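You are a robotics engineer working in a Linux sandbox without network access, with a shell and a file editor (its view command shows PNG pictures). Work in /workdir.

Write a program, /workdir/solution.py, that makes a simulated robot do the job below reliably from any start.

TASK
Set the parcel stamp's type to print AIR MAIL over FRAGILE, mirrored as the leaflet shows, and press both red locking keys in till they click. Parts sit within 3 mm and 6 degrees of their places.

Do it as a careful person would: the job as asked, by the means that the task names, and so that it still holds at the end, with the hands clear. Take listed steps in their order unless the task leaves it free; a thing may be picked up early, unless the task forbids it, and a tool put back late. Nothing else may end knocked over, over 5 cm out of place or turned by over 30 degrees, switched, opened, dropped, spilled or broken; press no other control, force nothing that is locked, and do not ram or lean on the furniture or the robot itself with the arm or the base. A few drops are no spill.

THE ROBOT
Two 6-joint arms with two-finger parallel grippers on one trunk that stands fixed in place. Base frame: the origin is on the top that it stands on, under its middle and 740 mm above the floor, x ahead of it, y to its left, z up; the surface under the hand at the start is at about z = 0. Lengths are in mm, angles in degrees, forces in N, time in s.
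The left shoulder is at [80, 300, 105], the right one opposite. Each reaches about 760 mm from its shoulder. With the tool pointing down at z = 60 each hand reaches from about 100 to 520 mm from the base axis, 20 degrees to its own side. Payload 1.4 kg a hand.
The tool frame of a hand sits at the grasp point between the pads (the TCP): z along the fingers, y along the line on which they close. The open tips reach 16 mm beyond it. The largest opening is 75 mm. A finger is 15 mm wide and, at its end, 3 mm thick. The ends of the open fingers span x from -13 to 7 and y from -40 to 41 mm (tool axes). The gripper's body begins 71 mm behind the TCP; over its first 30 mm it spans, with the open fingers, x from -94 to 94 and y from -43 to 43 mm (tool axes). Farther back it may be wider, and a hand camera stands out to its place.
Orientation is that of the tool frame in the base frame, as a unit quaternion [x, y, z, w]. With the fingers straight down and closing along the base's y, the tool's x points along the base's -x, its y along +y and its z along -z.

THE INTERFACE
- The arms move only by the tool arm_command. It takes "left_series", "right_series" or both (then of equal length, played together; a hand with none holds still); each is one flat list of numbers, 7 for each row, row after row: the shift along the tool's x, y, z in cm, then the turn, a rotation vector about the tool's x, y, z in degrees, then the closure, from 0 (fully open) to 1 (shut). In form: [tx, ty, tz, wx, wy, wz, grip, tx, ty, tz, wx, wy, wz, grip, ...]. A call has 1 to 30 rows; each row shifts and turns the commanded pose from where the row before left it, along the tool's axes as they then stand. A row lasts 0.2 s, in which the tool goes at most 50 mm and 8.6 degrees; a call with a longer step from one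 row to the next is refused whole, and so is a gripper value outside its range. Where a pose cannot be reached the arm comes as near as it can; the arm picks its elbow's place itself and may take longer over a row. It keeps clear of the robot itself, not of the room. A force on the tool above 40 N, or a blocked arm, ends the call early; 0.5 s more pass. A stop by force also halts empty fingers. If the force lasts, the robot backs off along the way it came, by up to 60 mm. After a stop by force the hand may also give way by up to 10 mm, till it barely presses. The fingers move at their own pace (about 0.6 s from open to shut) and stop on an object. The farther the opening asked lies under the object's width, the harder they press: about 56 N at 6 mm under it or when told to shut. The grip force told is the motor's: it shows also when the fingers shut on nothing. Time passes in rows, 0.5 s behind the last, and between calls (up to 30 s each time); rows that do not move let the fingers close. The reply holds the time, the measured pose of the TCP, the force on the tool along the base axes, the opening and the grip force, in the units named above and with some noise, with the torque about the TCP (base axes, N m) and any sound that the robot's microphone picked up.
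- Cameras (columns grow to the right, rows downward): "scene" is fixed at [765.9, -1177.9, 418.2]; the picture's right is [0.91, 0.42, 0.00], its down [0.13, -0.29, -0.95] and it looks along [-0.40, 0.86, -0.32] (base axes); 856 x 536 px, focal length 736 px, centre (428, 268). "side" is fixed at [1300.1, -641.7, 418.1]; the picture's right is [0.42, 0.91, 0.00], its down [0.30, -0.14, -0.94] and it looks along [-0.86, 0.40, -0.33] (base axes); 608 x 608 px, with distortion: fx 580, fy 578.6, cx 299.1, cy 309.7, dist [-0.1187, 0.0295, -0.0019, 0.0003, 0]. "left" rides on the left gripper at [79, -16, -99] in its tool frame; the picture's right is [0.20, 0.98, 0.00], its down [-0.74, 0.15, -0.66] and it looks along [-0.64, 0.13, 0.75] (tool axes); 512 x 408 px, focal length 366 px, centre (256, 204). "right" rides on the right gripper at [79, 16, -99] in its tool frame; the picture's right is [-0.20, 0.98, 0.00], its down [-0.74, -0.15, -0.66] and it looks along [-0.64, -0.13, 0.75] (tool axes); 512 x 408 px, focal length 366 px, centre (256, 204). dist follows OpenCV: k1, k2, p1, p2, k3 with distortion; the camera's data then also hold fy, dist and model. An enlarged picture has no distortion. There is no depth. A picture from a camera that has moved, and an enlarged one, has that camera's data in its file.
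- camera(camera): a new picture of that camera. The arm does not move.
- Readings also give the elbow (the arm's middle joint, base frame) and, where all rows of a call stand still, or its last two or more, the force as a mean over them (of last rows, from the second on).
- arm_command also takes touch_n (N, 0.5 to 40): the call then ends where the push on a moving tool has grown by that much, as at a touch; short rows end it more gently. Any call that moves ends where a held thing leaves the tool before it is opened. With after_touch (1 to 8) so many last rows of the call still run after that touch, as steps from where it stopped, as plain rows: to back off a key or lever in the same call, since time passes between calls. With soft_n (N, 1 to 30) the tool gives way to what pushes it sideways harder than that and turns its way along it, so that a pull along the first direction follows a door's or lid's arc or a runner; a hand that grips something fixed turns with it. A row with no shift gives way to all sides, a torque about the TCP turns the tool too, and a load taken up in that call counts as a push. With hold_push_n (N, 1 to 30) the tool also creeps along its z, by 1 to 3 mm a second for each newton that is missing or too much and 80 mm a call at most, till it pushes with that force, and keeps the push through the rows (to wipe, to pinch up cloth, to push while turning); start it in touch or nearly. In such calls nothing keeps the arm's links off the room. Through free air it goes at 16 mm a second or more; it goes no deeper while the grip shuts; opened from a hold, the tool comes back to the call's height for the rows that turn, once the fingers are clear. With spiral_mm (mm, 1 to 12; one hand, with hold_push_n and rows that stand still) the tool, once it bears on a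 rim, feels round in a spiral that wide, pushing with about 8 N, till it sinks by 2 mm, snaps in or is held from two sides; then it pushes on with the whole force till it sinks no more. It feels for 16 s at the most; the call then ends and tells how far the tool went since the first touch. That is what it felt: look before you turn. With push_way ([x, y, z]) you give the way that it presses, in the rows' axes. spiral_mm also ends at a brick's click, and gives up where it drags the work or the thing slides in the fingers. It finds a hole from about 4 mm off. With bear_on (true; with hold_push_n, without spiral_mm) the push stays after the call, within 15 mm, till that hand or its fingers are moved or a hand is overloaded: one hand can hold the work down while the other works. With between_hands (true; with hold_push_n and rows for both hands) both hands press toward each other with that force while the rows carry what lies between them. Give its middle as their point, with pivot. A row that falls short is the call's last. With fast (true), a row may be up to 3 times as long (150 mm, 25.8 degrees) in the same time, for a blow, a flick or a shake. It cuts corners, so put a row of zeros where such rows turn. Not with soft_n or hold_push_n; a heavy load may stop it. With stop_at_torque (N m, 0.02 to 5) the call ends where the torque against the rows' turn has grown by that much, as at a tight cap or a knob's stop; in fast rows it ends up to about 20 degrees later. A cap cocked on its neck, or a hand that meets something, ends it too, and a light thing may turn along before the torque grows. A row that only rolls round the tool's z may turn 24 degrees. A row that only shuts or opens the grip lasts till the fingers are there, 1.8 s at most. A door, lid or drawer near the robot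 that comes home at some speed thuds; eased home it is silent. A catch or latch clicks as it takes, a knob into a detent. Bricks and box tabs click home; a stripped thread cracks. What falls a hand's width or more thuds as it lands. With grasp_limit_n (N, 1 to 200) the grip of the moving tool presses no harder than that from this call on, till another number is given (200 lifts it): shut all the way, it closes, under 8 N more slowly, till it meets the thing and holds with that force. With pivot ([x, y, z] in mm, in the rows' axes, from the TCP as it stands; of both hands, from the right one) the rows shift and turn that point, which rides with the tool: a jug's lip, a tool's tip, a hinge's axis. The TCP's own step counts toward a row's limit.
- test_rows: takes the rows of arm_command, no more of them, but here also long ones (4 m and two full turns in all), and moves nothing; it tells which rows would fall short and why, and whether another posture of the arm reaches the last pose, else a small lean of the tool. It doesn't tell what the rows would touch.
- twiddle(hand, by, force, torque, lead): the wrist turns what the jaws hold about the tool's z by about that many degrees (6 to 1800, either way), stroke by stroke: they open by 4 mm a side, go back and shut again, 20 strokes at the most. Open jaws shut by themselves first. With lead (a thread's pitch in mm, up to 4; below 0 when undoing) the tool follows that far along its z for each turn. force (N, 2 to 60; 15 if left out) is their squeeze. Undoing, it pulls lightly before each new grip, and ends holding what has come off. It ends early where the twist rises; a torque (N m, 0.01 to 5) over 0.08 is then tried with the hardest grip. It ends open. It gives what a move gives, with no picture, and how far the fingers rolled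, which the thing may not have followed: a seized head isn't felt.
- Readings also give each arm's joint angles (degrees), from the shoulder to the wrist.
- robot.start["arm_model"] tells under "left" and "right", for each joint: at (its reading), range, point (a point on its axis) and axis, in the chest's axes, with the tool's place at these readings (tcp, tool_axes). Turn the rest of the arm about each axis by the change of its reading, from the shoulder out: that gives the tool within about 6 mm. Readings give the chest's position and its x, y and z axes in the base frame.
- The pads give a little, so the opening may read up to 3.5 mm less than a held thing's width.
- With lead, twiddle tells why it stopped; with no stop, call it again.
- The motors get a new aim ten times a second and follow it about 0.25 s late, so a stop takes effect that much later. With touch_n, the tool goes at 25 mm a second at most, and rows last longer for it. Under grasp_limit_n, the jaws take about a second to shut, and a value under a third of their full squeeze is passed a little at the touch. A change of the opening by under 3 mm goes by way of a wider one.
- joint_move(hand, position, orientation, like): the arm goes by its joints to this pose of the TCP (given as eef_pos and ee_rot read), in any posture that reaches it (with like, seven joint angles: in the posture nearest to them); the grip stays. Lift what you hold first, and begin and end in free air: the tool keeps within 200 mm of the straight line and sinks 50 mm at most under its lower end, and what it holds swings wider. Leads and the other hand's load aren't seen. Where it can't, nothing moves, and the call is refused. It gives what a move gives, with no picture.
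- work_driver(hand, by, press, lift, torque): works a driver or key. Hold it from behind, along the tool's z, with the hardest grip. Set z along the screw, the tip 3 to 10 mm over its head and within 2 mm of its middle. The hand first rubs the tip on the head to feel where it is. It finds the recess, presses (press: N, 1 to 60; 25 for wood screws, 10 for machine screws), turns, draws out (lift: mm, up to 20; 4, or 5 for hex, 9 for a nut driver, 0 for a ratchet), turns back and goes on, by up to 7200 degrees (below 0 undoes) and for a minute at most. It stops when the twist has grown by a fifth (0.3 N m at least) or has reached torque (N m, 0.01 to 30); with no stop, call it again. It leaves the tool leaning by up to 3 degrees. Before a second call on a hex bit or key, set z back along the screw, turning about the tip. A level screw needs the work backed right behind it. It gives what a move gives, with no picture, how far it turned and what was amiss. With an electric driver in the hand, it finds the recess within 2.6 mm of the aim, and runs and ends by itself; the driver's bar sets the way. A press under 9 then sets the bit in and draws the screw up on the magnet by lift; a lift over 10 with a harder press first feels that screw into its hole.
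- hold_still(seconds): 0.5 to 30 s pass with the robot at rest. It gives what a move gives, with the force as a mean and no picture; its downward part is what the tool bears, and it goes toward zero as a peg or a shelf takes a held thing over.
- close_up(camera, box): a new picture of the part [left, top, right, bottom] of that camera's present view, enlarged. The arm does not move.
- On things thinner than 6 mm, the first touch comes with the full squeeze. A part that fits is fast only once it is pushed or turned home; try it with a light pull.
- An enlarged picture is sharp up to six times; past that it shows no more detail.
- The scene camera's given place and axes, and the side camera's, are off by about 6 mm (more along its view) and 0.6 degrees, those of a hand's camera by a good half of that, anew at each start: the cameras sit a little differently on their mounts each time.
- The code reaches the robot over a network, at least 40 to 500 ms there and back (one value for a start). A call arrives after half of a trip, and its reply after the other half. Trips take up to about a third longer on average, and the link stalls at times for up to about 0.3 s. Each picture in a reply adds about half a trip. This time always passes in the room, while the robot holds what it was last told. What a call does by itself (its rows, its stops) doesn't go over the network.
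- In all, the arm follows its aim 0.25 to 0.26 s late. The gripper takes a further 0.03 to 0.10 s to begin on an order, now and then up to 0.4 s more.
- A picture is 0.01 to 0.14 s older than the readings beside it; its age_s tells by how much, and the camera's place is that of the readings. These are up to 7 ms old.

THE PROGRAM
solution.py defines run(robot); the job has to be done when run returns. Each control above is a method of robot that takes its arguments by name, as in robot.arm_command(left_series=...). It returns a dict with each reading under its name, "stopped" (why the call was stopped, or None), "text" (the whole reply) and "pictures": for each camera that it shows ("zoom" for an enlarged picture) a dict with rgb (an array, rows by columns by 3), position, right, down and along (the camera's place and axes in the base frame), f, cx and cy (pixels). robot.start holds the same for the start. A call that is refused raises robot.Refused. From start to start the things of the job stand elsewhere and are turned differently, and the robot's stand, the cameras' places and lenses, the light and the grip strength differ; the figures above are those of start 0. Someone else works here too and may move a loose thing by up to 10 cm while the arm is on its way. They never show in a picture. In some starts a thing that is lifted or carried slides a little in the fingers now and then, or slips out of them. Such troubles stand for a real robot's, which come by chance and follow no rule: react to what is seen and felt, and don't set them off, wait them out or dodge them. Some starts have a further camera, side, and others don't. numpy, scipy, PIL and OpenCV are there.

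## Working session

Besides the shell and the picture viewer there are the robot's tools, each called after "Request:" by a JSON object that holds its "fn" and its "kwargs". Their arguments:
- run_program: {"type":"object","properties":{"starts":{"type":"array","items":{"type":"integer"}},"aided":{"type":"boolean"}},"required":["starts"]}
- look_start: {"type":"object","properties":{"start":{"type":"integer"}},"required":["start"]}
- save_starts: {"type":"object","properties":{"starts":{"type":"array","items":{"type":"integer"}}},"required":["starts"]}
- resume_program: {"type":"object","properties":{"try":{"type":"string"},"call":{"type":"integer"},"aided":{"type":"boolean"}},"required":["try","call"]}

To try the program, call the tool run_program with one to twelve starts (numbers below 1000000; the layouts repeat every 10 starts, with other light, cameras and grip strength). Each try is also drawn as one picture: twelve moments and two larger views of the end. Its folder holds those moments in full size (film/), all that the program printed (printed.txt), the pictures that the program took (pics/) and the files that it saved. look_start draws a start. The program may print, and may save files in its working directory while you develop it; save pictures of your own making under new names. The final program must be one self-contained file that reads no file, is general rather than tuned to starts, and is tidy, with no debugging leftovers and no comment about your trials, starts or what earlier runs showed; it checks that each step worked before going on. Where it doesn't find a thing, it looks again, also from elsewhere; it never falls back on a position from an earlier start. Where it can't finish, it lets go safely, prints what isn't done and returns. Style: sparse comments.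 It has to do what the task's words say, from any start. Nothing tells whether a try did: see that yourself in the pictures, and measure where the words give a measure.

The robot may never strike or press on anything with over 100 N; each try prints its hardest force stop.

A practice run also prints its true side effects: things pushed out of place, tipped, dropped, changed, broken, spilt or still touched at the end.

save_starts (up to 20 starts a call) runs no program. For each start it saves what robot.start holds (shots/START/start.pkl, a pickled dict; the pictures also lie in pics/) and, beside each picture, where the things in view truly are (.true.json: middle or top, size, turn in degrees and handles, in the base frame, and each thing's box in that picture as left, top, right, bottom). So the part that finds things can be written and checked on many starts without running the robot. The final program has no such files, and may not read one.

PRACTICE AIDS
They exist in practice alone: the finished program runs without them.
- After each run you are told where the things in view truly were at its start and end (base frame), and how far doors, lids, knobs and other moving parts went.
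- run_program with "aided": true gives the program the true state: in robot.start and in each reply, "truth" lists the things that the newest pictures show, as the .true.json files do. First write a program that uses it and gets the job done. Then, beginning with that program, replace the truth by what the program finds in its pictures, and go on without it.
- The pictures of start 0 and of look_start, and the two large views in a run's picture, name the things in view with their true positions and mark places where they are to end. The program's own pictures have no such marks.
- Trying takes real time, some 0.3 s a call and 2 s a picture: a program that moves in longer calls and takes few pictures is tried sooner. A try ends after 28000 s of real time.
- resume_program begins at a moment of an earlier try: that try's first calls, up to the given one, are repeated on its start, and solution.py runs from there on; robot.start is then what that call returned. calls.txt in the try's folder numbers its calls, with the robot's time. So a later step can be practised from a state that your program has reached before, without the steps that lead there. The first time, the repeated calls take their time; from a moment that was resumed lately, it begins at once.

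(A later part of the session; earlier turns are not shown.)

```bash
cd /workdir; cat src/p7_arm.py src/p8_scene.py
```

```text
# ---------------------------------------------------------------- moving and looking

class Setback(Exception):
    """A step went wrong; the job may go on after a new look."""


def closure_for(opening):
    return min(1, max(0, 1 - opening / FULL_OPENING))


def series(path, closure):
    steps = [inv(A) @ B for A, B in zip(path, path[1:])]
    return [float(x) for step in steps for x in (*(step[:3, 3] / 10), *rotvec(step), closure)]


class Arm:
    """The right arm. All poses are true ones, as far as the calibration knows."""

    def __init__(self, robot):
        self.robot, self.clicks, self.latched = robot, 0, False
        self.note(robot.start)
        self.calibration = Calibration(inv(self.told) @ camera_pose(robot.start["pictures"]["right"]))
        self.aim, self.closure, self.open_view = self.told, 0., None

    def note(self, reply):
        self.told = pose(Rotation.from_quat(reply["right_ee_rot"]).as_matrix(), reply["right_eef_pos"])
        self.opening, self.force = reply["right_opening"], np.array(reply["right_wrist_force"])
        for sound in re.findall("snap|click|pop", "".join(re.findall("heard.*", reply.get("text", "")))):
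            self.latched = sound != "pop"  # a key that is still held may spring out again
            self.clicks += self.latched

    @property
    def T(self):
        return self.calibration.true(self.told)

    @property
    def goal(self):
        return self.calibration.true(self.aim)

    def slack(self, T):
        """Degrees left to the nearest joint limit at a pose."""
        q = ik(T)
        told = q - self.calibration.offsets
        return min((told - LOW).min(), (HIGH - told).min(), q[2] - LOW[2])

    def aims(self, poses):
        return [fk(ik(T) - self.calibration.offsets) for T in poses]

    def allows(self, poses, opening):
        """Whether the robot would go through these poses; it keeps a wide berth from its own body."""
        path = [self.aim] + self.aims(poses[::-math.ceil(len(poses) / 30)][::-1])
        return "fall short" not in self.robot.test_rows(right_series=series(path, closure_for(opening)))["text"]

    def play(self, poses, **options):
        """Runs through the poses, one to a row; gives the reason if the robot stopped early."""
        aims = self.aims(poses)
        aims = [step for A, B in zip([self.aim] + aims, aims) for step in line_steps(A, B, 49, 8.5)]
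        for first in range(0, len(aims), 30):
            path = [self.aim] + aims[first:first + 30]
            reply = self.robot.arm_command(right_series=series(path, self.closure), **options)
            self.note(reply)
            stopped = reply["stopped"] or ("out of reach" if "out of reach" in reply["text"] else None)
            self.aim = self.told if stopped else path[-1]
            if stopped:
                return stopped
        return None

    def line(self, T, mm=40, **options):
        return self.play(line_steps(self.goal, T, mm) + [T], **options)

    def nudge(self, T, **options):
        """Moves by what is missing to a pose, which makes up for the joints' friction and sag."""
        return self.line(T @ inv(self.T) @ self.goal, **options)

    def settle(self, T, within=.5, tries=3, mm=40):
        """Nudges till the pose is reached, or till something holds the hand back."""
        before = math.inf
        for _ in range(tries):
            miss = max(gap(self.T, T))
            if miss < within or miss > max(2.5, .8 * before) or self.nudge(T, mm=mm):
                break
            before = miss

    def wait(self, seconds):
        self.note(self.robot.hold_still(seconds=seconds))

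    def steady(self):
        """Waits while the arm may still swing; a stretched one does so for long."""
        if ik(self.T)[2] < 55:
            self.wait(2)

    def set_jaws(self, opening):
        """The opening for the rows to come."""
        self.closure = closure_for(opening)

    def jaws(self, opening):
        self.set_jaws(opening)
        self.play([self.goal] * 2)

    def park_left(self):
        """Folds the left arm up over its base, before it turns: a wall may stand close by."""
        start = self.robot.start
        q = ik(pose(Rotation.from_quat(start["left_ee_rot"]).as_matrix(), np.add(start["left_eef_pos"], (0, -600, 0))))
        folded = np.r_[q[0], PARKED[1:]]
        steps = [q] + joint_steps(q, folded) + joint_steps(folded, PARKED)
        self.robot.arm_command(left_series=series([fk(step) for step in steps], 0))

    def look(self, box=None):
        reply = self.robot.camera(camera="right") if box is None else self.robot.close_up(camera="right", box=box)
        view = self.locate(View(reply["pictures"]["right" if box is None else "zoom"], self.opening))
        if box is None and self.opening > 70:
            self.open_view = view
        return view

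    def locate(self, view):
        view.T = self.calibration.camera(view)
        view.hand = view.T @ inv(self.calibration.mount)
        view.free = np.ones_like(view.free)
        margin = view.f / 366 * (3 if self.calibration.x.any() else 14)
        for hull in finger_hulls(view.opening) + [corners((-94, -43, -84), (7, 43, -64))]:
            view.hide(apply(view.hand, hull), margin)
        return view

    def imagine(self, T):
        """The frame of the wide picture that the open hand would take at a pose."""
        view = copy.copy(self.open_view)
        view.T = T @ self.calibration.mount
        return view

    def zoom(self, point, span):
        """An enlarged picture, `span` mm high, around a point."""
        view = self.imagine(self.T)
        size = np.array(view.free.shape[::-1])
        half = size * min(.5, max(1 / 12, span * view.scale(point) / size[1] / 2))
        middle = np.clip(view.project(point) + .5, half, size - half)
        return self.look([float(x) for x in np.clip(np.r_[middle - half, middle + half], 0, np.tile(size, 2))])


# ---------------------------------------------------------------- what stands where

GAZE = np.array([-.39, -.08, .917])  # a line of sight, in the tool's axes, that passes well clear of the fingers
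TRAY_TOP, CELL = 9, 12


class Scene:
    """Finds the stamp, the leaflet and the loose parts, and takes the arm safely among them."""

    def __init__(self, arm):
        self.arm = arm
        self.stamp = self.white = self.held = self.focus = None
        self.leaflet, self.parts, self.trays = [], [], []
        self.stamp_in_doubt = False
        self.rows = [[] for _ in CHANNELS]  # the parts that are set, in the stamp's frame
        self.rng = np.random.default_rng(0)
        self.cells = np.moveaxis(np.mgrid[0:860:CELL, -1090:490:CELL, 0:1], 0, -1)[:, :, 0].astype(float)
        self.green = np.zeros(self.cells.shape[:2])
        self.spots = self.cells[::2, ::2].reshape(-1, 3) + (0, 0, 12)
        self.spots = self.spots[norm(self.spots - BASE, axis=1) < 790]
        self.unseen = np.ones(len(self.spots), bool)

    def fixtures(self):
        stamp = [] if self.stamp is None else [(self.stamp, *box) for box in STAMP_BOXES]
        return robot_boxes() + stamp + self.leaflet + [part.box() for part in self.set_parts()]

    def set_parts(self):
        return [part.at(self.stamp @ part.T) for row in self.rows for part in row]

    def obstacles(self, but=None, near=True):
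        """All but one part; near that one, the table is taken to be as high as it seems under it."""
        floor = np.clip(but.bottom - self.level_at(but.place), -6, 6) if but and near else 0
        trays = [(shift(z=floor) @ T, lo, hi) for T, lo, hi in self.trays]
        return Boxes(self.fixtures() + trays + [part.box() for part in self.parts if part is not but], floor)

    def route(self, goal, opening, beyond=()):
        """Poses that lead to a pose through free air, or None. The robot must also allow those beyond it."""
        boxes, balls = self.obstacles(), hand_balls(max(self.arm.opening, opening))
        if self.held is not None:
            balls = np.vstack([balls, (*self.held.T[:3, 3], 17)])
        ends = ik(self.arm.goal), ik(goal)

        def room(q):
            return np.array([boxes.clearance(q, balls), (apply(fk(q), balls[:, :3])[:, 2] - balls[:, 3]).min() - 20])

        tight = [(room(q) - 1.5, fk(q)[:3, 3]) for q in ends]

        def free(a, b):
            for q in joint_steps(a, b, 15, 5):
                if (room(q) < np.min([least + norm(fk(q)[:3, 3] - end) / 5 for least, end in tight], 0).clip(max=22)).any():
                    return False
            return True

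        def exits(q):
            T = fk(q)
            azimuth, radius = q[0], norm(T[:2, 3] - BASE[:2])
            raised = [shift(z=max(30, height - T[2, 3])) @ T for height in (90, 150)] + [T @ shift(z=-80)]
            stations = (min(radius, 420), 200, 25), (min(radius, 280), 170, 5), (310, 190, 22)
            first = [ik(U) for U in raised if self.arm.slack(U) > 1]
            second = [ik(U) for U in (polar(azimuth, *station, q[5]) for station in stations) if self.arm.slack(U) > 1]
            return [[q]] + [[q, a] for a in first + second] + [[q, a, b] for a in first for b in second]

        ways = [a + b[::-1] for a in exits(ends[0]) for b in exits(ends[1])]
        ways.sort(key=lambda way: abs(np.diff(way, axis=0)).max(1).sum() + 10 * len(way))
        known, refusals = {}, 0
        for way in ways:
            legs = {(a.tobytes(), b.tobytes()): (a, b) for a, b in zip(way, way[1:])}
            if all(known.get(name, True) for name in legs) and all(
                    known[name] if name in known else known.setdefault(name, free(*leg)) for name, leg in legs.items()):
                poses = [fk(q) for leg in legs.values() for q in joint_steps(*leg)]
                if self.arm.allows(poses + list(beyond), opening):
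                    return poses
                refusals += 1
                if refusals == (2 if beyond else 6):
                    break
        return None

    def travel(self, goal, opening=None, way=None):
        way = way or self.route(goal, self.arm.opening if opening is None else opening)
        if way is None:
            raise Setback("no free way")
        if opening is not None:
            self.arm.set_jaws(opening)
        stopped = self.arm.play(way + [goal])
        if not stopped and (np.array(gap(self.arm.T, goal)) > (6, 2.5)).any():
            self.arm.aim = self.arm.told  # from here on, the aim makes up for the sag
            stopped = self.arm.line(goal)
        if stopped:
            raise Setback(stopped)

    def reaches(self, goal):
        """Goes to a pose if a way leads there."""
        way = self.route(goal, FULL_OPENING)
        if way:
            self.travel(goal, FULL_OPENING, way)
        return bool(way)

    def facing(self, target, R, distance):
        """The tool's pose, turned as R, in which the camera has a point in good sight."""
        return pose(R, target - R @ (self.arm.calibration.mount[:3, 3] + distance * GAZE))

    def roomy(self, T, boxes, room=25):
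        return self.arm.slack(T) > 2.5 and boxes.clearance(ik(T), hand_balls(FULL_OPENING)) > room

    def find_stamp(self):
        """A first fit of the stamp, as the uncalibrated arm sees it."""
        views = []
        for azimuth, radius in ((10, 270), (10, 170), (40, 230), (-25, 230), (70, 230), (-55, 230)):
            if not self.reaches(polar(azimuth, radius, *((190, 12) if radius > 200 else (150, 0)))):
                continue
            views.append(self.arm.look())
            self.white = table_colour(views)
            patch = wood_patch(views[-1], self.white)
            if len(patch) < 1500:
                continue
            target = np.median(views[-1].on_level(patch, STAMP_TOP), 0)
            for tilt, roll in ((8, 0), (16, -35), (16, 35), (24, 0)):
                T = self.facing(target, polar(heading(target - BASE), 0, 0, tilt, roll)[:3, :3], 215 + 2 * tilt)
                if norm(T[:2, 3] - BASE[:2]) > 370 or not self.roomy(T, self.obstacles()) or not self.reaches(T):
                    continue
                view = self.arm.look()
                patch = wood_patch(view, self.white)
                if len(patch) < 1500:
                    break
                target, turn = np.median(view.on_level(patch, STAMP_TOP), 0), grain_heading(view, patch)
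                fit = search_stamp(view, [pose(rz(turn + 90 * k), target) for k in range(4)], 42)
                if fully_seen(fit) and stamp_merit(fit) > 1.1 * stamp_merit(search_stamp(view, [fit.T @ pose(rz(180))], 0)):
                    return fit
        raise Setback("the stamp is not in sight")

    def calibrate(self):
        arm, fits, views = self.arm, [self.find_stamp()], []
        self.stamp, _ = arm.calibration.solve(fits)
        behind = pose(rz(heading(self.stamp[:3, 3] - BASE) - 90), (*self.stamp[:2, 3], 0))
        self.leaflet = leaflet_boxes(behind @ shift(y=110), 500)
        boxes, postures = self.obstacles(), []
        for _ in range(4000):
            R = rz(heading(self.stamp[:3, 3] - BASE)) @ rot(self.rng.uniform(-1, 1, 3) * (35, 35, 0)) @ DOWN
            R = R @ rz(self.rng.uniform(-100, 100))
            T = self.facing(self.stamp[:3, 3], R, self.rng.uniform(215, 330))
            if (R @ GAZE)[2] < -.7 and T[2, 3] > 125 and self.roomy(T, boxes, 35):
                postures.append(ik(T))
            if len(postures) == 300:
                break
        used = [ik(arm.T)]
        while len(fits) < 14 and len(used) < min(24, len(postures)):
            spread = norm((np.array(postures)[:, None] - used) * (1, 1, 1, 1, 1, .35), axis=2).min(1)
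            used.append(postures[spread.argmax()])
            if not self.reaches(fk(used[-1])):
                continue
            views.append(arm.look())
            fit = search_stamp(views[-1], [self.stamp], 30 if len(fits) < 5 else 12)
            if fully_seen(fit):
                fits.append(fit)
                self.stamp, _ = arm.calibration.solve(fits)
        if len(fits) < 6:
            raise Setback("the stamp cannot be measured")
        self.stamp, misfits = arm.calibration.solve(fits)
        fits = [fit for fit, misfit in zip(fits, misfits) if misfit < 2.5 * np.median(misfits)]
        self.stamp, _ = arm.calibration.solve(fits, finger_tips(views))
        return views

    def find_leaflet(self, views):
        for azimuth in (20, 50, -10, 80):
            if self.reaches(polar(azimuth, min(300, norm(self.stamp[:2, 3] - BASE[:2]) + 30), 260, 30)):
                views = views + [self.arm.look()]
        views = [self.arm.locate(view) for view in views]
        for view in views:
            for box in STAMP_BOXES:
                view.hide(apply(self.stamp, corners(*box)), 4)
        self.white = table_colour(views)
        T, share = search_leaflet(views[-4:], self.stamp)
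        if share > .45:
            self.leaflet = leaflet_boxes(T)

    def in_sight(self, view, points, boxes):
        """Which points a view shows near enough, from a fair angle, and unhidden."""
        ray = points - view.eye
        slope = -ray[:, 2] / norm(ray, axis=1)
        good = (norm(ray, axis=1) < 560) & (slope > .45) & (slope < .94) & (ray @ view.T[:3, 2] > 50)
        for offset in ((14, 0, 0), (-14, 0, 0), (0, 14, 0), (0, -14, 0)):
            if good.any():
                good[good] = view.sees(points[good] + view.T[:3, :3] @ offset)
        good[good] = ~boxes.screens(view.eye, points[good])
        return good

    def note_trays(self, view, boxes):
        red, _, bright = view.tint(self.white)
        points = self.cells.reshape(-1, 3) + (0, 0, TRAY_TOP - 2)
        seen = self.in_sight(view, points, boxes)
        green = sample(((red < -.06) & (bright < -.25)).astype(np.float32), view.project(points[seen]))
        self.green.reshape(-1)[seen] += 2 * green - .7
        mask = cv2.morphologyEx((self.green > 0).astype(np.uint8), cv2.MORPH_CLOSE, np.ones((3, 3)))
        count, labels = cv2.connectedComponents(mask)
        self.trays = []
        for cells in (self.cells[labels == i] for i in range(1, count)):
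            (x, y), size, turn = cv2.minAreaRect(cells[:, :2].astype(np.float32))
            if len(cells) > 12 and max(size) < 420:
                half = np.array(size) / 2 + CELL / 3
                self.trays.append((pose(rz(turn), (x, y, 0)), (*-half, 0), (*half, TRAY_TOP - 1)))

    def on_stamp(self, point):
        return point[2] > STAMP_TOP / 2 and (abs(apply(inv(self.stamp), point)[:2]) < np.add(STAMP_HALF, 14)).all()

    def level_at(self, point):
        if self.on_stamp(point):
            return STAMP_TOP - CHANNEL_DEPTH / 2
        return TRAY_TOP if self.trays and Boxes(self.trays).distance(np.array([(*point[:2], 4)]))[0] < -3.9 else 0

    def close_up(self, point, but=None):
        """An enlarged picture of a point, with what is known to stand before it masked."""
        near = self.arm.zoom(point, 75)
        around = point + corners((-8, -8, -5), (8, 8, 8))
        red, yellow, _ = near.tint(self.white)
        wood = ((red > .17) & (red > .6 * yellow) & (red < abs(yellow) + .3)).astype(np.uint8)
        for T, lo, hi in self.obstacles(but).boxes:
            if not self.on_stamp(point) if T is self.stamp else norm(T[:3, 3] - point) > 15 and hi[2] > TRAY_TOP - 1:
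                if Boxes([(T, lo, hi)]).screens(near.eye, around).any():
                    mask = near.outline(apply(T, corners(lo, hi)))
                    if T is self.stamp:
                        mask &= cv2.dilate(cv2.morphologyEx(wood, cv2.MORPH_OPEN, np.ones((3, 3))), np.ones((7, 7)))
                    near.free &= 1 - mask
        return near

    def read(self, view, point, level, is_key, expected=None):
        """The part near a point, or None. From afar its distance is told best by what it rests on."""
        part = read_part(view, self.white, point, level, is_key, expected)
        if not part and self.obstacles(expected).distance(point[None])[0] < 28:
            part = read_part(view, self.white, point, level, is_key, expected, leaning=True)
        if part and norm(part.place - view.eye) > 230 and not self.on_stamp(part.place):
            ray = part.place - view.eye
            part.T[:3, 3] += ray / ray[2] * (self.level_at(part.place) - part.bottom)
        return part

    def record(self, reading):
        """Enters a reading as the part known at that place, or as a new one."""
        alike = [part for part in self.parts if (part.kind == KEY) == (reading.kind == KEY)
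                 and norm(part.place - reading.place) < (15 if part.kind != reading.kind or not part.kind else 18)]
        if not alike:
            self.parts.append(reading)
            return reading
        part = min(alike, key=lambda part: norm(part.place - reading.place))
        part.adopt(reading)
        return part

    def observe(self, view, on_stamp=False):
        """Brings the trays and the loose parts up to date with a wide picture: those on the table, or on the stamp."""
        boxes = Boxes(self.fixtures())
        self.note_trays(view, boxes)
        self.unseen &= ~self.in_sight(view, self.spots, boxes)
        for is_key, colour in enumerate(part_colours(view, self.white)):
            fresh = (colour > .5).astype(np.uint8) & view.free
            for part in [part for part in self.parts if (part.kind == KEY) == is_key]:
                scale = view.scale(part.place)
                if (fresh & view.outline(part.corners(), 7 * scale)).sum() < 8 * scale ** 2:
                    if self.in_sight(view, part.place[None], self.obstacles(part))[0]:
                        self.lose(part)
            if on_stamp:
                fresh &= view.outline(apply(self.stamp, corners(np.r_[STAMP_HALF, 0], -np.r_[STAMP_HALF, 0])))
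            tried = []
            for _ in range(14):
                for part in self.parts + self.set_parts():
                    fresh &= 1 - view.outline(part.corners(), 6 * view.scale(part.place))
                seeds = [seed for seed in self.seeds(view, fresh, boxes, on_stamp) if all(norm(seed - t) > 8 for t in tried)]
                if not seeds:
                    break
                tried.append(seeds[0])
                reading = self.read(self.close_up(seeds[0]), seeds[0], self.level_at(seeds[0]), is_key)
                if reading:
                    self.record(reading)

    def seeds(self, view, mask, boxes, on_stamp):
        """Where patches of a part's colour and size lie, nearest first."""
        _, _, stats, middles = cv2.connectedComponentsWithStats(cv2.morphologyEx(mask, cv2.MORPH_OPEN, np.ones((2, 2))))
        found = []
        for (_, _, width, height, area), middle in zip(stats[1:], middles[1:]):
            seed = view.on_level(middle, self.level_at(view.on_level(middle, STAMP_TOP if on_stamp else 16)) + 10)
            scale, inside = view.scale(seed), (middle > 8).all() and (middle < np.array(mask.shape[::-1]) - 8).all()
            if (inside and area > 35 * scale ** 2 and max(width, height) < 85 * scale and norm(seed - view.eye) < 600
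                    and norm(seed - BASE) < 830 and seed[0] > -10 and not boxes.screens(view.eye, seed[None])[0]):
                found.append(seed)
        return sorted(found, key=lambda seed: norm(seed - view.eye))

    def lose(self, part, reach=135):
        """Forgets a part, and that the table around it has been searched."""
        if part in self.parts:
            self.parts.remove(part)
        self.unseen |= norm((self.spots - part.place)[:, :2], axis=1) < reach
        self.focus = part.place

    def viewpoints(self, targets, nearest, farthest, count=160):
        """Safe poses, drawn at random, that have one of the targets in the picture."""
        boxes, found = self.obstacles(), []
        for _ in range(8 * count):
            target = targets[self.rng.integers(len(targets))]
            R = polar(heading(target - BASE), 0, 0, *self.rng.uniform((-25, -110), (55, 110)))[:3, :3]
            R = rot(np.r_[target[:2] - BASE[:2], 0] / norm(target[:2] - BASE[:2]) * self.rng.uniform(-35, 35)) @ R
            T = self.facing(target, R, self.rng.uniform(nearest, farthest))
            if T[2, 3] > 70 and norm(T[:2, 3] - BASE[:2]) < 560 and ik(T)[2] > 45 and self.roomy(T, boxes):
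                found.append(T)
                if len(found) == count:
                    break
        return found

    def visit(self, poses, worth):
        """Goes to the pose whose picture would be worth most; False if none is worth anything."""
        here = ik(self.arm.goal)
        rated = [(worth(self.arm.imagine(T)) / (1 + abs(ik(T) - here).max() / 300), T) for T in poses]
        return any(value > 0 and self.reaches(T) for value, T in sorted(rated, key=lambda r: -r[0])[:5])

    def search(self, least=0.):
        """Looks at more of the table, first near the stamp or the last loss; False if no view would add so many spots."""
        boxes = Boxes(self.fixtures())
        spots = self.spots[self.unseen & (boxes.distance(self.spots) > 6)]
        weights = np.exp(-(norm(spots - (self.stamp[:3, 3] if self.focus is None else self.focus), axis=1) / 400) ** 2)
        if not len(spots):
            return False
        poses = self.viewpoints(self.rng.choice(spots, 200, p=weights / weights.sum()), 220, 480)
        if not self.visit(poses, lambda view: weights @ self.in_sight(view, spots, boxes) - least):
            return False
        self.observe(self.arm.look())
        return True

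    def reread(self, part, lenient=False):
        """Measures a part anew; False if it is not there. If lenient, its colour in its place is proof enough."""
        view = self.close_up(part.place, part)
        reading = self.read(view, part.place, max(0, part.bottom), part.kind == KEY, part)
        if reading is None or norm(reading.place - part.place) > 25:
            whole = view.outline(part.corners())
            colour = part_colours(view, self.white)[part.kind == KEY][whole & view.free > 0]
            return lenient and (len(colour) < whole.sum() / 4 or colour.mean() > .25)
        if any(other is not part and norm((other.place - reading.place)[:2]) < 10 for other in self.parts):
            return False
        part.adopt(reading)
        ray = part.place - view.eye
        if part.kind in (KEY, BLANK) and norm(ray) < min(230, 2 * abs(ray @ part.T[:3, 0])):  # only its wide side tells
            part.T = find_foot(view, self.white, part)
        return True

    def examine(self, part, merit=lambda way, distance: min(way[2], .7) / distance ** 2):
        """Measures a part from a place where nothing hides it; False if there is no such place."""
        boxes = self.obstacles(part)
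        core, rim = (part.place + corners((-half, -half, -4), (half, half, 8)) for half in (7, 16))

        def worth(view):
            ray = view.eye - part.place
            if ray[2] < .35 * norm(ray) or boxes.screens(view.eye, core).any():
                return 0
            return (1.5 - boxes.screens(view.eye, rim).mean()) * merit(ray / norm(ray), norm(ray))

        if not self.visit(self.viewpoints([part.place], 190, 400, 300), worth):
            return False
        if not self.reread(part):
            self.lose(part)
        return True

    def inspect(self, part):
        """Looks for a block's letter on the faces not seen yet; False if no view shows more."""
        normals = part.unseen_faces()
        part.looks += 1
        if part.looks > 4 or not (normals[:, 2] > -.5).any():
            return False
        return self.examine(part, lambda way, _: (normals @ way - .42).clip(0, .25).sum())

    def view_stamp(self):
        """A picture of the whole stamp from a new side, and the stamp's pose in it."""
        top = apply(self.stamp, list(itertools.product((-90, -30, 30, 90), (-45, 45), [16])))
        boxes, last = Boxes(robot_boxes() + self.leaflet), self.arm.imagine(self.arm.T).eye

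        def worth(view):
            way = view.eye - top.mean(0)
            return self.in_sight(view, top, boxes).mean() ** 4 * way[2] ** 2 / norm(way) ** 2.5 * min(90, norm(view.eye - last))

        for nearest in (230, 300, 370):
            if not self.visit(self.viewpoints([self.stamp[:3, 3]], nearest, nearest + 70, 300), worth):
                continue
            view = self.arm.look()
            bare = self.without_parts(view)
            fit, patch = search_stamp(bare, [self.stamp], 6), wood_patch(view, self.white)
            if fit.quality() < .6 and len(patch) > 1000:
                turn = wrap(grain_heading(view, patch) - heading(self.stamp[:, 0]), 90)
                guess = pose(rz(turn) @ self.stamp[:3, :3], np.median(view.on_level(patch, STAMP_TOP), 0))
                fit = search_stamp(view, [guess], 42)
            if fit.quality() >= .6:
                if gap(fit.T, self.stamp)[0] > 7:
                    self.stamp = pose(rz(heading(fit.T[:, 0])), (*fit.T[:2, 3], STAMP_TOP))
                return view, fit.T
        raise Setback("the stamp is not in sight")

    def without_parts(self, view):
        bare = copy.copy(view)
        for part in self.set_parts() + self.parts + ([self.held.at(view.hand @ self.held.T)] if self.held else []):
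            bare.hide(part.corners(), 2 * view.scale(self.stamp[:3, 3]))
        return bare
```

```bash
cd /workdir; cat src/p92_set.py src/p93_run.py src/p6_room.py
```

```text
# ---------------------------------------------------------------- setting the type

TEXT = ([*"AIR", BLANK, *"MAIL", KEY], [*"FRAGILE", KEY])  # each row from the end at the stamp's +x
GIVE = .1  # mm that the arm bends, unread, for each newton
HARDEST_PRESS, HARDEST_PUSH = 22, 13
MOST_LEAD = 13  # how far the aim may run ahead of the soft arm


def slot_of(row, index):
    """A part's place in the stamp's frame, with the type pushed to one end and the key to the other."""
    middle, half = CHANNELS[row]
    if TEXT[row][index] == KEY:
        return shift(KEY_SIZE[0] / 2 - half, middle, KEY_SIZE[2] / 2 - CHANNEL_DEPTH)
    return shift(half - TYPE_SIZE[0] * (index + .5), middle, TYPE_SIZE[2] / 2 - CHANNEL_DEPTH)


def play_of(row):
    return 2 * CHANNELS[row][1] - sum(size_of(kind)[0] for kind in TEXT[row])


class Setter:
    """Sets a held part in its channel. Places are in the stamp's frame, as the last close look showed it."""

    def __init__(self, hand):
        self.hand, self.scene, self.arm = hand, hand.scene, hand.arm
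        self.stamp = self.scene.stamp
        self.row, self.tight = 0, False  # the row in work, and whether it is closed up

    @property
    def lineup(self):
        return self.scene.rows[self.row]

    def held_at(self):
        return inv(self.stamp) @ self.arm.T @ self.scene.held.T

    def tool_for(self, T):
        return self.stamp @ T @ inv(self.scene.held.T)

    def move(self, x=0., z=0., mm=3):
        return self.arm.line(shift(*self.stamp[:3, :3] @ (x, 0, z)) @ self.arm.goal, mm)

    def fit_stamp(self, view):
        scene, bare = self.scene, copy.copy(view)
        if scene.held:
            bare.hide(scene.held.at(view.hand @ scene.held.T).corners(), 6)
        return fit_rails(bare, scene.stamp, sum(scene.rows, []))

    def measure(self, slot):
        """A close look at the stamp around a slot; None if the rails do not show where they should."""
        scene = self.scene
        view = self.arm.zoom(apply(scene.stamp, (slot[0, 3], slot[1, 3] / 3, 0)) + 12 * level(self.arm.T[:3, 0]), 115)
        fit = self.fit_stamp(view)
        if fit.quality() < .4:
            return None
        self.stamp, seen = fit.T, inv(scene.stamp) @ fit.T
        scene.stamp = scene.stamp @ pose(rz(heading(seen[:, 0])), (0, seen[1, 3], 0))  # the rails tell little else
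        return view

    def stands(self, view, part):
        """Whether a picture shows a part upright in its place, with the right letter the right way round."""
        if view is None:
            return False
        colour, lettered = part_colours(view, self.scene.white, shaded=True)[part.kind == KEY], part.kind in STROKES
        others = [other.at(self.stamp @ other.T).box() for row in self.scene.rows for other in row if other is not part]
        rails = [(self.stamp, (-90, y - 9, -9), (90, y + 9, -.5)) for y in (-40, 0, 40)]
        ends = [(self.stamp, (-90, y - 11, -9), (-half - .5, y + 11, -.5)) for y, half in CHANNELS]
        view.screen = Boxes(others + rails + ends)
        fits = [fit_cuboid(view, colour, self.stamp @ shift(x) @ part.T, part.size, lettered, (4, .6, .5, .3, .5, .6),
                           self.stamp[:3, :3]) for x in (0, -3, 3, -6)]
        for fit in sorted(fits, key=Fit.quality, reverse=True)[:3]:
            if fit.quality() > .45 and apply(inv(self.stamp), fit.T[:3, 3])[2] < part.place[2] + 3:
                if lettered:
                    letter, T = read_letter(view, fit.T) or (None, fit.T)
                    if letter == part.kind and gap(T, fit.T)[1] < 90:
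                        return True
                else:
                    top = apply(fit.T, face_corners(part.size * (.6, .7, 1), 2, 1))
                    if sample(colour * view.free, view.project(np.vstack([top, top.mean(0)]))).mean() > .6:
                        return True
        return False

    def check_grip(self, slot):
        """Makes sure that the fingers, as they hold the part now, will stay off the rails and the neighbours."""
        T, balls = self.tool_for(slot), hand_balls(17)
        rails = Boxes([(self.stamp @ shift(z=-2), *box) for box in STAMP_BOXES] + self.scene.leaflet)
        types = Boxes([part.at(self.stamp @ part.T).box() for row in self.scene.rows for part in row] + self.scene.leaflet)
        if self.arm.slack(T) < 0 or min(rails.clearance(ik(T), balls), types.clearance(ik(T), balls) + .8) < 0:
            raise Setback("the part has shifted in the fingers")

    def hover(self, T, slot):
        """Brings the part over a place, and measures both the grip and the stamp there."""
        hand, scene = self.hand, self.scene
        self.stamp = scene.stamp
        self.check_grip(slot)
        scene.travel(self.tool_for(shift(z=CHANNEL_DEPTH + 28) @ T))
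        scene.stamp_in_doubt = True
        for height in (19, 28, 38):
            hand.feel_hold()
            self.arm.line(self.tool_for(shift(z=CHANNEL_DEPTH + height) @ T), 8)
            if hand.check_hold() and self.measure(slot):
                self.check_grip(slot)
                return
        raise Setback("the part or the stamp is not as it was")

    def sink(self, depth):
        """Goes down through what should be free air."""
        end, steps = self.arm.T[2, 3] - depth, math.ceil(depth / 8)
        for left in range(steps)[::-1]:
            if self.move(z=-depth / steps, mm=4) or self.arm.T[2, 3] > end + left * depth / steps + 4:
                raise Setback("something is in the way")

    def steer(self, T, tries, mm=40):
        """Nudges the part toward a pose in all but the way of the channel."""
        self.hand.feel_hold()
        self.arm.settle(self.tool_for(shift(self.held_at()[0, 3] - T[0, 3]) @ T), .6, tries, mm=mm)
        self.hand.feel_hold()

    def slide(self, x):
        """Eases the part along over the channel, to a place or up against what stands before that."""
        for least, most in ((.7, 20), (1.5, 3)):
            missing = x - self.held_at()[0, 3]
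            if abs(missing) > least and self.move(x=np.clip(missing, -most, most)):
                raise Setback("the part is stuck")
            self.hand.feel_hold()

    def push(self, distance):
        """Pushes along the channel by so much, or till the hand stalls; then takes the strain off."""
        arm, sign = self.arm, np.sign(distance)
        way, start = sign * self.stamp[:3, 0], arm.T

        def lead():
            return way @ (arm.goal - arm.T)[:3, 3]

        for most in (20, 5, 5, 5, 5):
            missing = abs(distance) - way @ (arm.T - start)[:3, 3]
            if missing < .7 or lead() > MOST_LEAD or -way @ arm.force > HARDEST_PUSH:
                break
            if self.move(x=sign * min(missing + 1, most)):
                break
        if lead() > 5:
            self.move(x=sign * (4 - lead()))

    def press(self, T):
        """Lowers the part onto a place from just above the rails; gives the height at which it bears."""
        above = shift(z=CHANNEL_DEPTH + 4) @ T
        if self.held_at()[2, 3] < above[2, 3] - 2:
            self.move(z=self.tool_for(above)[2, 3] - self.arm.goal[2, 3], mm=6)
        self.steer(above, 2)
        self.slide(T[0, 3])
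        self.steer(above, 3)
        self.steer(shift(z=-3) @ T, 1, mm=3)
        return self.held_at()[2, 3] + GIVE * max(0, self.arm.force[2])

    def seat(self, T, offsets):
        """Tries a place and others close by till the part goes down between the rails, then eases off."""
        arm, highest = self.arm, -math.inf
        self.sink(self.held_at()[2, 3] - T[2, 3] - CHANNEL_DEPTH - 4)
        for offset in offsets:
            height = self.press(shift(*offset) @ T) - T[2, 3]
            highest = max(highest, height)
            if height < 4 or height < min(6, highest - 5):
                self.move(z=max(0, arm.T[2, 3] - arm.goal[2, 3] - 1))
                return
        raise Setback("the part does not go into the channel")

    def set_block(self, slot):
        """The block comes down well away from its neighbour, and slides up to it in the channel."""
        self.hover(shift(-13) @ slot, slot)
        self.seat(shift(-8.5) @ slot, [(0, y) for y in (0, -1.8, 1.8, -3.5, 3.5)])
        self.push(max(1, slot[0, 3] + 2.5 - self.held_at()[0, 3]))
        self.release(slot)

    def set_key(self, slot):
        """The key comes in from the side, and goes down along the last block."""
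        self.tight = False
        self.hover(shift(-9) @ slot, shift(play_of(self.row) + .8) @ slot)
        self.seat(shift(play_of(self.row)) @ slot, [(0, 0), (2, 1.8), (2, -1.8), (3.5, 0), (-2, 0)])
        self.push(min(-1, slot[0, 3] - 2 - self.held_at()[0, 3]))
        self.release(slot)

    def release(self, slot):
        """Lets go, and makes sure that the part stands in its place; if that does not show, a review will tell."""
        scene, part = self.scene, self.scene.held
        self.arm.jaws(RELEASE_OPENING)
        scene.held, part.T = None, slot
        self.lineup.append(part)
        for rise in (30, 15, 20):
            self.move(z=rise, mm=12)
            if self.arm.latched or self.stands(self.measure(slot), part):
                scene.stamp_in_doubt = False
                return
            self.arm.set_jaws(55)
        raise Setback("the part is not seen to stand in the channel")

    def come_over(self, ways, slot, opening, height):
        """Takes the empty hand to some height above the handiest of these poses; gives that pose."""
        scene, boxes, here = self.scene, self.scene.obstacles(), ik(self.arm.goal)

        def merit(T):
            ease = self.hand.ease([scene.stamp @ shift(z=z) @ T for z in (8, 30)], boxes, opening)
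            cramped = self.arm.slack(scene.stamp @ T) < 7
            return ease and 6 + ease - 3 * cramped - abs(ik(scene.stamp @ T) - here).max() / 100

        T = max(ways, key=merit)
        scene.travel(scene.stamp @ shift(z=30) @ T, opening)
        self.arm.line(scene.stamp @ shift(z=height + 5) @ T, 8)
        if not self.measure(slot):
            self.stamp = scene.stamp
        self.arm.settle(self.stamp @ shift(z=height) @ T)
        return T

    def draw(self, block, distance, offset=0):
        """Takes a set block by its sides and pushes it along the channel; False if the fingers do not find it."""
        arm, ways = self.arm, itertools.product((-1, 1), (10, 20))
        ways = [shift(offset) @ Grasp(block, np.array([0, side, 0]), pitch, 0, 3).T for side, pitch in ways]
        self.come_over(ways, block.T, RELEASE_OPENING, 14)
        self.sink(14)
        arm.jaws(0)
        gripped = abs(arm.opening - TYPE_SIZE[1]) < 3
        if gripped:
            self.push(distance)
        arm.jaws(RELEASE_OPENING)
        self.move(z=25, mm=12)
        return gripped

    def tighten(self):
        """Closes up the row, to make room for its key."""
        self.scene.stamp_in_doubt = True
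        self.tight = self.draw(self.lineup[-1], 14, -5)
        if not self.tight:
            raise Setback("the last block is not in its place")
        self.scene.stamp_in_doubt = False

    def justify(self):
        """Takes the row by a middle block and draws its second half up to the key, which shares out the play."""
        half, play = self.lineup[4:-1], play_of(self.row)
        if not self.draw(half[0], -play - 1):
            return False
        for block in half:
            block.T = shift(-play) @ block.T
        return True

    def review(self):
        """Finds the stamp again, how far the row in work still stands, and what lies loose on it."""
        scene, row = self.scene, self.lineup
        standing = set(row if self.arm.latched else ())
        for _ in range(4):
            view, self.stamp = scene.view_stamp()
            for part in row:
                if part not in standing and self.stands(self.arm.zoom(apply(self.stamp, part.place), 65), part):
                    standing.add(part)
            if len(standing) == len(row):
                break
        row[:] = itertools.takewhile(standing.__contains__, row)
        scene.observe(view, on_stamp=True)
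        scene.stamp_in_doubt = False

    def lock(self, along):
        """Presses on the key with the shut fingertips; True if it has clicked and stays in."""
        arm, key = self.arm, self.lineup[-1]
        heard, turns = arm.clicks, [rz(turn) @ DOWN @ ry(-pitch) for turn in range(0, 360, 30) for pitch in (20, 30)]
        self.come_over([pose(R, key.place + (along, 0, KEY_SIZE[2] / 2) - R @ (7, 0, 16)) for R in turns], key.T, 0, 7)
        above = arm.goal
        for _ in range(9):
            if arm.clicks > heard or arm.force[2] > HARDEST_PRESS or self.move(z=-2.5):
                break
        arm.line(shift(z=20) @ above, 8)
        return arm.latched


# ---------------------------------------------------------------- the job

class Unfinished(Exception):
    """The job cannot go on."""


class Job:
    def __init__(self, robot):
        self.arm = Arm(robot)
        self.scene = Scene(self.arm)
        self.troubles = Setback, robot.Refused, ValueError, cv2.error  # the last two come of fits to useless pictures
        self.hand = self.setter = None
        self.locked = [False] * len(TEXT)
        self.resurveys = 0

    def persist(self, step, tries):
        """Repeats a step till it reports success, and recovers from each setback."""
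        troubled = False
        for _ in range(tries):
            try:
                if troubled:
                    self.recover()
                troubled = False
                if step():
                    return True
            except self.troubles:
                troubled = True
        return False

    def recover(self):
        """Gets the hand clear and empty, and the stamp known again."""
        arm, scene = self.arm, self.scene
        if arm.T[2, 3] < 140:
            arm.line(shift(z=25) @ arm.T, 10)
        if scene.held:
            self.hand.feel_hold()
            self.hand.lay_aside(scene.stamp @ slot_of(0, 4))
        if scene.stamp_in_doubt:
            self.setter.review()

    def survey(self):
        scene = self.scene
        if not self.hand:
            scene.find_leaflet(scene.calibrate())
            self.hand = Hand(scene)
            self.setter = Setter(self.hand)
        while scene.search(3):
            pass
        return True

    def name_blank(self):
        """A block is the blank if it has no letter on any side, or none on top while all letters are found."""
        scene = self.scene
        known = [part.kind for part in scene.parts + scene.set_parts()]
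        wanted = [kind for row in TEXT for kind in row if kind in STROKES]
        complete = all(known.count(kind) >= wanted.count(kind) for kind in wanted)
        for part in sorted((part for part in scene.parts if part.kind is None), key=lambda part: -len(part.bare)):
            unseen = part.unseen_faces()
            if not len(unseen) or complete and unseen[0, 2] < .5 and len(part.bare) > 1:
                part.kind = BLANK
                part.face_toward(UP if len(unseen) else -part.T[:3, 2])  # if it was turned, it stood on that side
                return True
        return False

    def find(self, kind):
        """The part to pick next: a stray on the stamp, one of a kind, or a block to turn over for its letter."""
        scene = self.scene
        for _ in range(50):
            strays = [part for part in scene.parts if scene.on_stamp(part.place)]
            if strays:
                return min(strays, key=lambda part: 300 * part.setbacks + part.place @ scene.stamp[:3, 0])
            alike = [part for part in scene.parts if part.kind == kind]
            if alike:
                return min(alike, key=lambda part: 300 * part.setbacks + norm(part.place - scene.stamp[:3, 3]))
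            unread = [part for part in scene.parts if part.kind is None and kind != KEY]
            unread.sort(key=lambda part: (part.setbacks, norm(part.place - self.arm.T[:3, 3])))
            if any(scene.inspect(part) for part in unread) or kind == BLANK and self.name_blank() or scene.search(.3):
                continue
            for part in unread:
                if len(part.unseen_faces()) and part.setbacks < 3:
                    part.face_toward(part.unseen_faces()[0])
                    return part
            if self.resurveys == 3:
                raise Unfinished(f"no {kind} is to be found")
            self.resurveys += 1
            scene.unseen[:] = True
            self.setter.review()
        raise Setback("the search goes on too long")

    def step(self, count):
        """One pick toward the next place in the row; True once the row holds so many parts."""
        scene, setter, index = self.scene, self.setter, len(self.setter.lineup)
        if index == count:
            return True
        kind, slot = TEXT[setter.row][index], slot_of(setter.row, index)
        part = self.find(kind)
        if len(setter.lineup) < index or part.setbacks and scene.examine(part) and part not in scene.parts:
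            return False
        if kind == KEY and not setter.tight and not scene.on_stamp(part.place):
            setter.tighten()
        part.setbacks += 1
        part.looks = 0
        if self.hand.fetch(part, scene.stamp @ slot):
            with self.hand.attempt(scene.stamp @ slot @ inv(part.T)):
                (setter.set_key if kind == KEY else setter.set_block)(slot)
        part.setbacks -= 1
        return len(setter.lineup) == count

    def work(self):
        self.arm.park_left()
        self.arm.line(polar(0, 300, 170, 5))
        if not self.persist(self.survey, 4):
            raise Unfinished("the stamp cannot be found")
        for row, text in enumerate(TEXT):
            self.setter.row, self.arm.latched = row, False
            for count, kind in enumerate(text, 1):
                if not self.persist(lambda: self.step(count), 30):
                    raise Unfinished(f"the {kind} of row {row + 1} cannot be set")
            if not self.persist(self.setter.justify, 3):
                print(f"Row {row + 1} is not evened out.")
            self.locked[row] = self.persist(lambda: any(map(self.setter.lock, (-.5, 2, -3))), 3)

    def withdraw(self):
        """Puts down what the hand holds, and takes it away from the stamp."""
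        self.scene.stamp_in_doubt = False
        if self.scene.held:
            self.recover()
        boxes = self.scene.obstacles()
        rests = [polar(azimuth, 320, 190, 22) for azimuth in (-35, -10, 15, -60)]
        rests += [shift(z=rise) @ self.arm.goal for rise in (70, 50, 30)]
        return any(self.scene.roomy(T, boxes) and self.scene.reaches(T) for T in rests)

    def report(self):
        for row, text in enumerate(TEXT):
            missing = text[len(self.scene.rows[row]):]
            if missing:
                print(f"Row {row + 1} still lacks: {', '.join(missing)}.")
            elif not self.locked[row]:
                print(f"The key of row {row + 1} has not clicked.")


def run(robot):
    job = Job(robot)
    try:
        job.work()
    except Unfinished as reason:
        print(f"Not done: {reason}.")
    if not job.persist(job.withdraw, 4):
        print("The hand is not withdrawn.")
    job.report()


# ---------------------------------------------------------------- keeping clear of things

def finger_back(z):
    """Where a finger's slanted back, and its pad's end, lie along the tool's x."""
    return np.interp(z, (-51, -46, -35, 12, 16), (-94, -70, -52, -7.8, -7.6))


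def hand_balls(opening):
    """Balls (x, y, z, radius) in the tool's frame that stand for the hand."""
    balls = []
    for z in (16, 12, 8, 4, 0, -5, -10, -16, -23, -30, -37, -44, -51):
        back = finger_back(z)
        thick = np.interp(z, (-45, -15, 0, 16), (25, 10, 6, 3))
        for x in np.linspace(back, 7, 4 if z > -10 else 6):
            balls += [(x, side * (opening / 2 + out), z, 0) for side in (-1, 1) for out in (0, thick)]
    wide = max(43, opening / 2 + 28)
    balls += [(x, y, -72, 12) for x in np.linspace(-85, -2, 6) for y in np.linspace(9 - wide, wide - 9, 6)]
    balls += [(-44, 0, z, 31) for z in (-100, -125)] + [(86, 17, -109, 19)]
    balls += [(x, x / 5, -112, 9) for x in (0, 15, 30, 45, 60)]
    return np.array(balls, float)


def arm_balls(points, axes):
    elbow, knuckle, wrist = points[2:5]
    balls = [(*(elbow + t * (knuckle - elbow)), 48) for t in np.linspace(0, 1, 7)]
    return np.array(balls + [(*(wrist - d * axes[4]), 38) for d in (-10, 20, 50)])


class Boxes:
    """Things in the way, each as (pose, low corner, high corner)."""

    def __init__(self, boxes, floor=0.):
        self.boxes, self.floor = boxes, floor
        frames = np.array([inv(T @ pose(p=np.add(lo, hi) / 2)) for T, lo, hi in boxes])
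        self.turns, self.shifts = frames[:, :3, :3].transpose(0, 2, 1), frames[:, None, :3, 3]
        self.halves = np.array([np.subtract(hi, lo) / 2 for _, lo, hi in boxes])[:, None]

    def distance(self, points):
        beyond = abs(points @ self.turns + self.shifts) - self.halves
        return (norm(np.maximum(beyond, 0), axis=2) + np.minimum(beyond.max(2), 0)).min(0)

    def screens(self, eye, points):
        """Which of the points are hidden from the eye."""
        start = eye[None] @ self.turns + self.shifts
        way = points @ self.turns + self.shifts - start + 1e-9
        a, b = (-self.halves - start) / way, (self.halves - start) / way
        enter, leave = np.minimum(a, b).max(2), np.maximum(a, b).min(2)
        return ((enter < leave) & (enter < 1) & (leave > 0)).any(0)

    def clearance(self, q, balls):
        """The room left at these joint angles, in mm; the bulky parts must keep 4 mm more than the fingertips."""
        T, points, axes = chain(q)
        hand = np.c_[apply(T, balls[:, :3]), balls[:, 3] + np.interp(balls[:, 2], (-50, -10), (4, 0))]
        every = np.vstack([hand, arm_balls(points, axes)])
        upper_arm = points[1] + np.outer(np.linspace(0, 1, 9), points[2] - points[1])
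        own = (norm(hand[:, None, :3] - upper_arm, axis=2).min(1) - hand[:, 3]).min() - 35
        return min(own, (np.minimum(self.distance(every[:, :3]), every[:, 2] - self.floor) - every[:, 3]).min())


def robot_boxes():
    boxes = [(shift(), (-51, -51, 0), (51, 51, 55)), (pose(ry(-13)), (-32, -32, 0), (32, 32, 480)),
             (shift(60, 300), (-150, -55, 60), (70, 55, 640)), (shift(60, 300), (0, -75, 320), (260, 75, 640))]
    for side in (-300, 300):
        boxes += [(shift(60, side), (-36, -100, 0), (36, 100, 20)), (shift(60, side), (-38, -38, 0), (38, 38, 75))]
    return boxes


def leaflet_boxes(T, half=LEAFLET_HALF):
    return [(T @ pose(rx(LEAFLET_LEAN)), (-half, -2, -8), (half, LEAFLET_HEIGHT + 5, 3)),
            (T, (-.75 * half, 65, 0), (.75 * half, 200, 110))]


def joint_steps(a, b, mm=40, degrees=7.5):
    """Joint angles from a to b, so close together that the tool can go from each to the next in one row."""
    count = max(1, math.ceil(abs(b - a).max() / degrees))
    while True:
        steps = np.linspace(a, b, count + 1)
        poses = [fk(q) for q in steps]
        worst = (np.array([gap(A, B) for A, B in zip(poses, poses[1:])]) / (mm, degrees)).max()
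        if worst <= 1:
            return list(steps[1:])
        count = math.ceil(count * worst)


def line_steps(A, B, mm=40, degrees=7.5):
    """Poses from A to B, one to a row. An elbow that is nearly straight must go slowly, or the arm swings."""
    (distance, angle), elbow = gap(A, B), (ik(A)[2], ik(B)[2])
    rows = distance / mm, angle / degrees, abs(elbow[0] - elbow[1]) / max(.7, (min(elbow) - 24) / 6)
    move, count = twist(A, B), max(1, math.ceil(max(rows) - 1e-6))
    return [pose(rot(move[3:] * t) @ A[:3, :3], A[:3, 3] + move[:3] * t) for t in np.arange(1, count + 1) / count]
```

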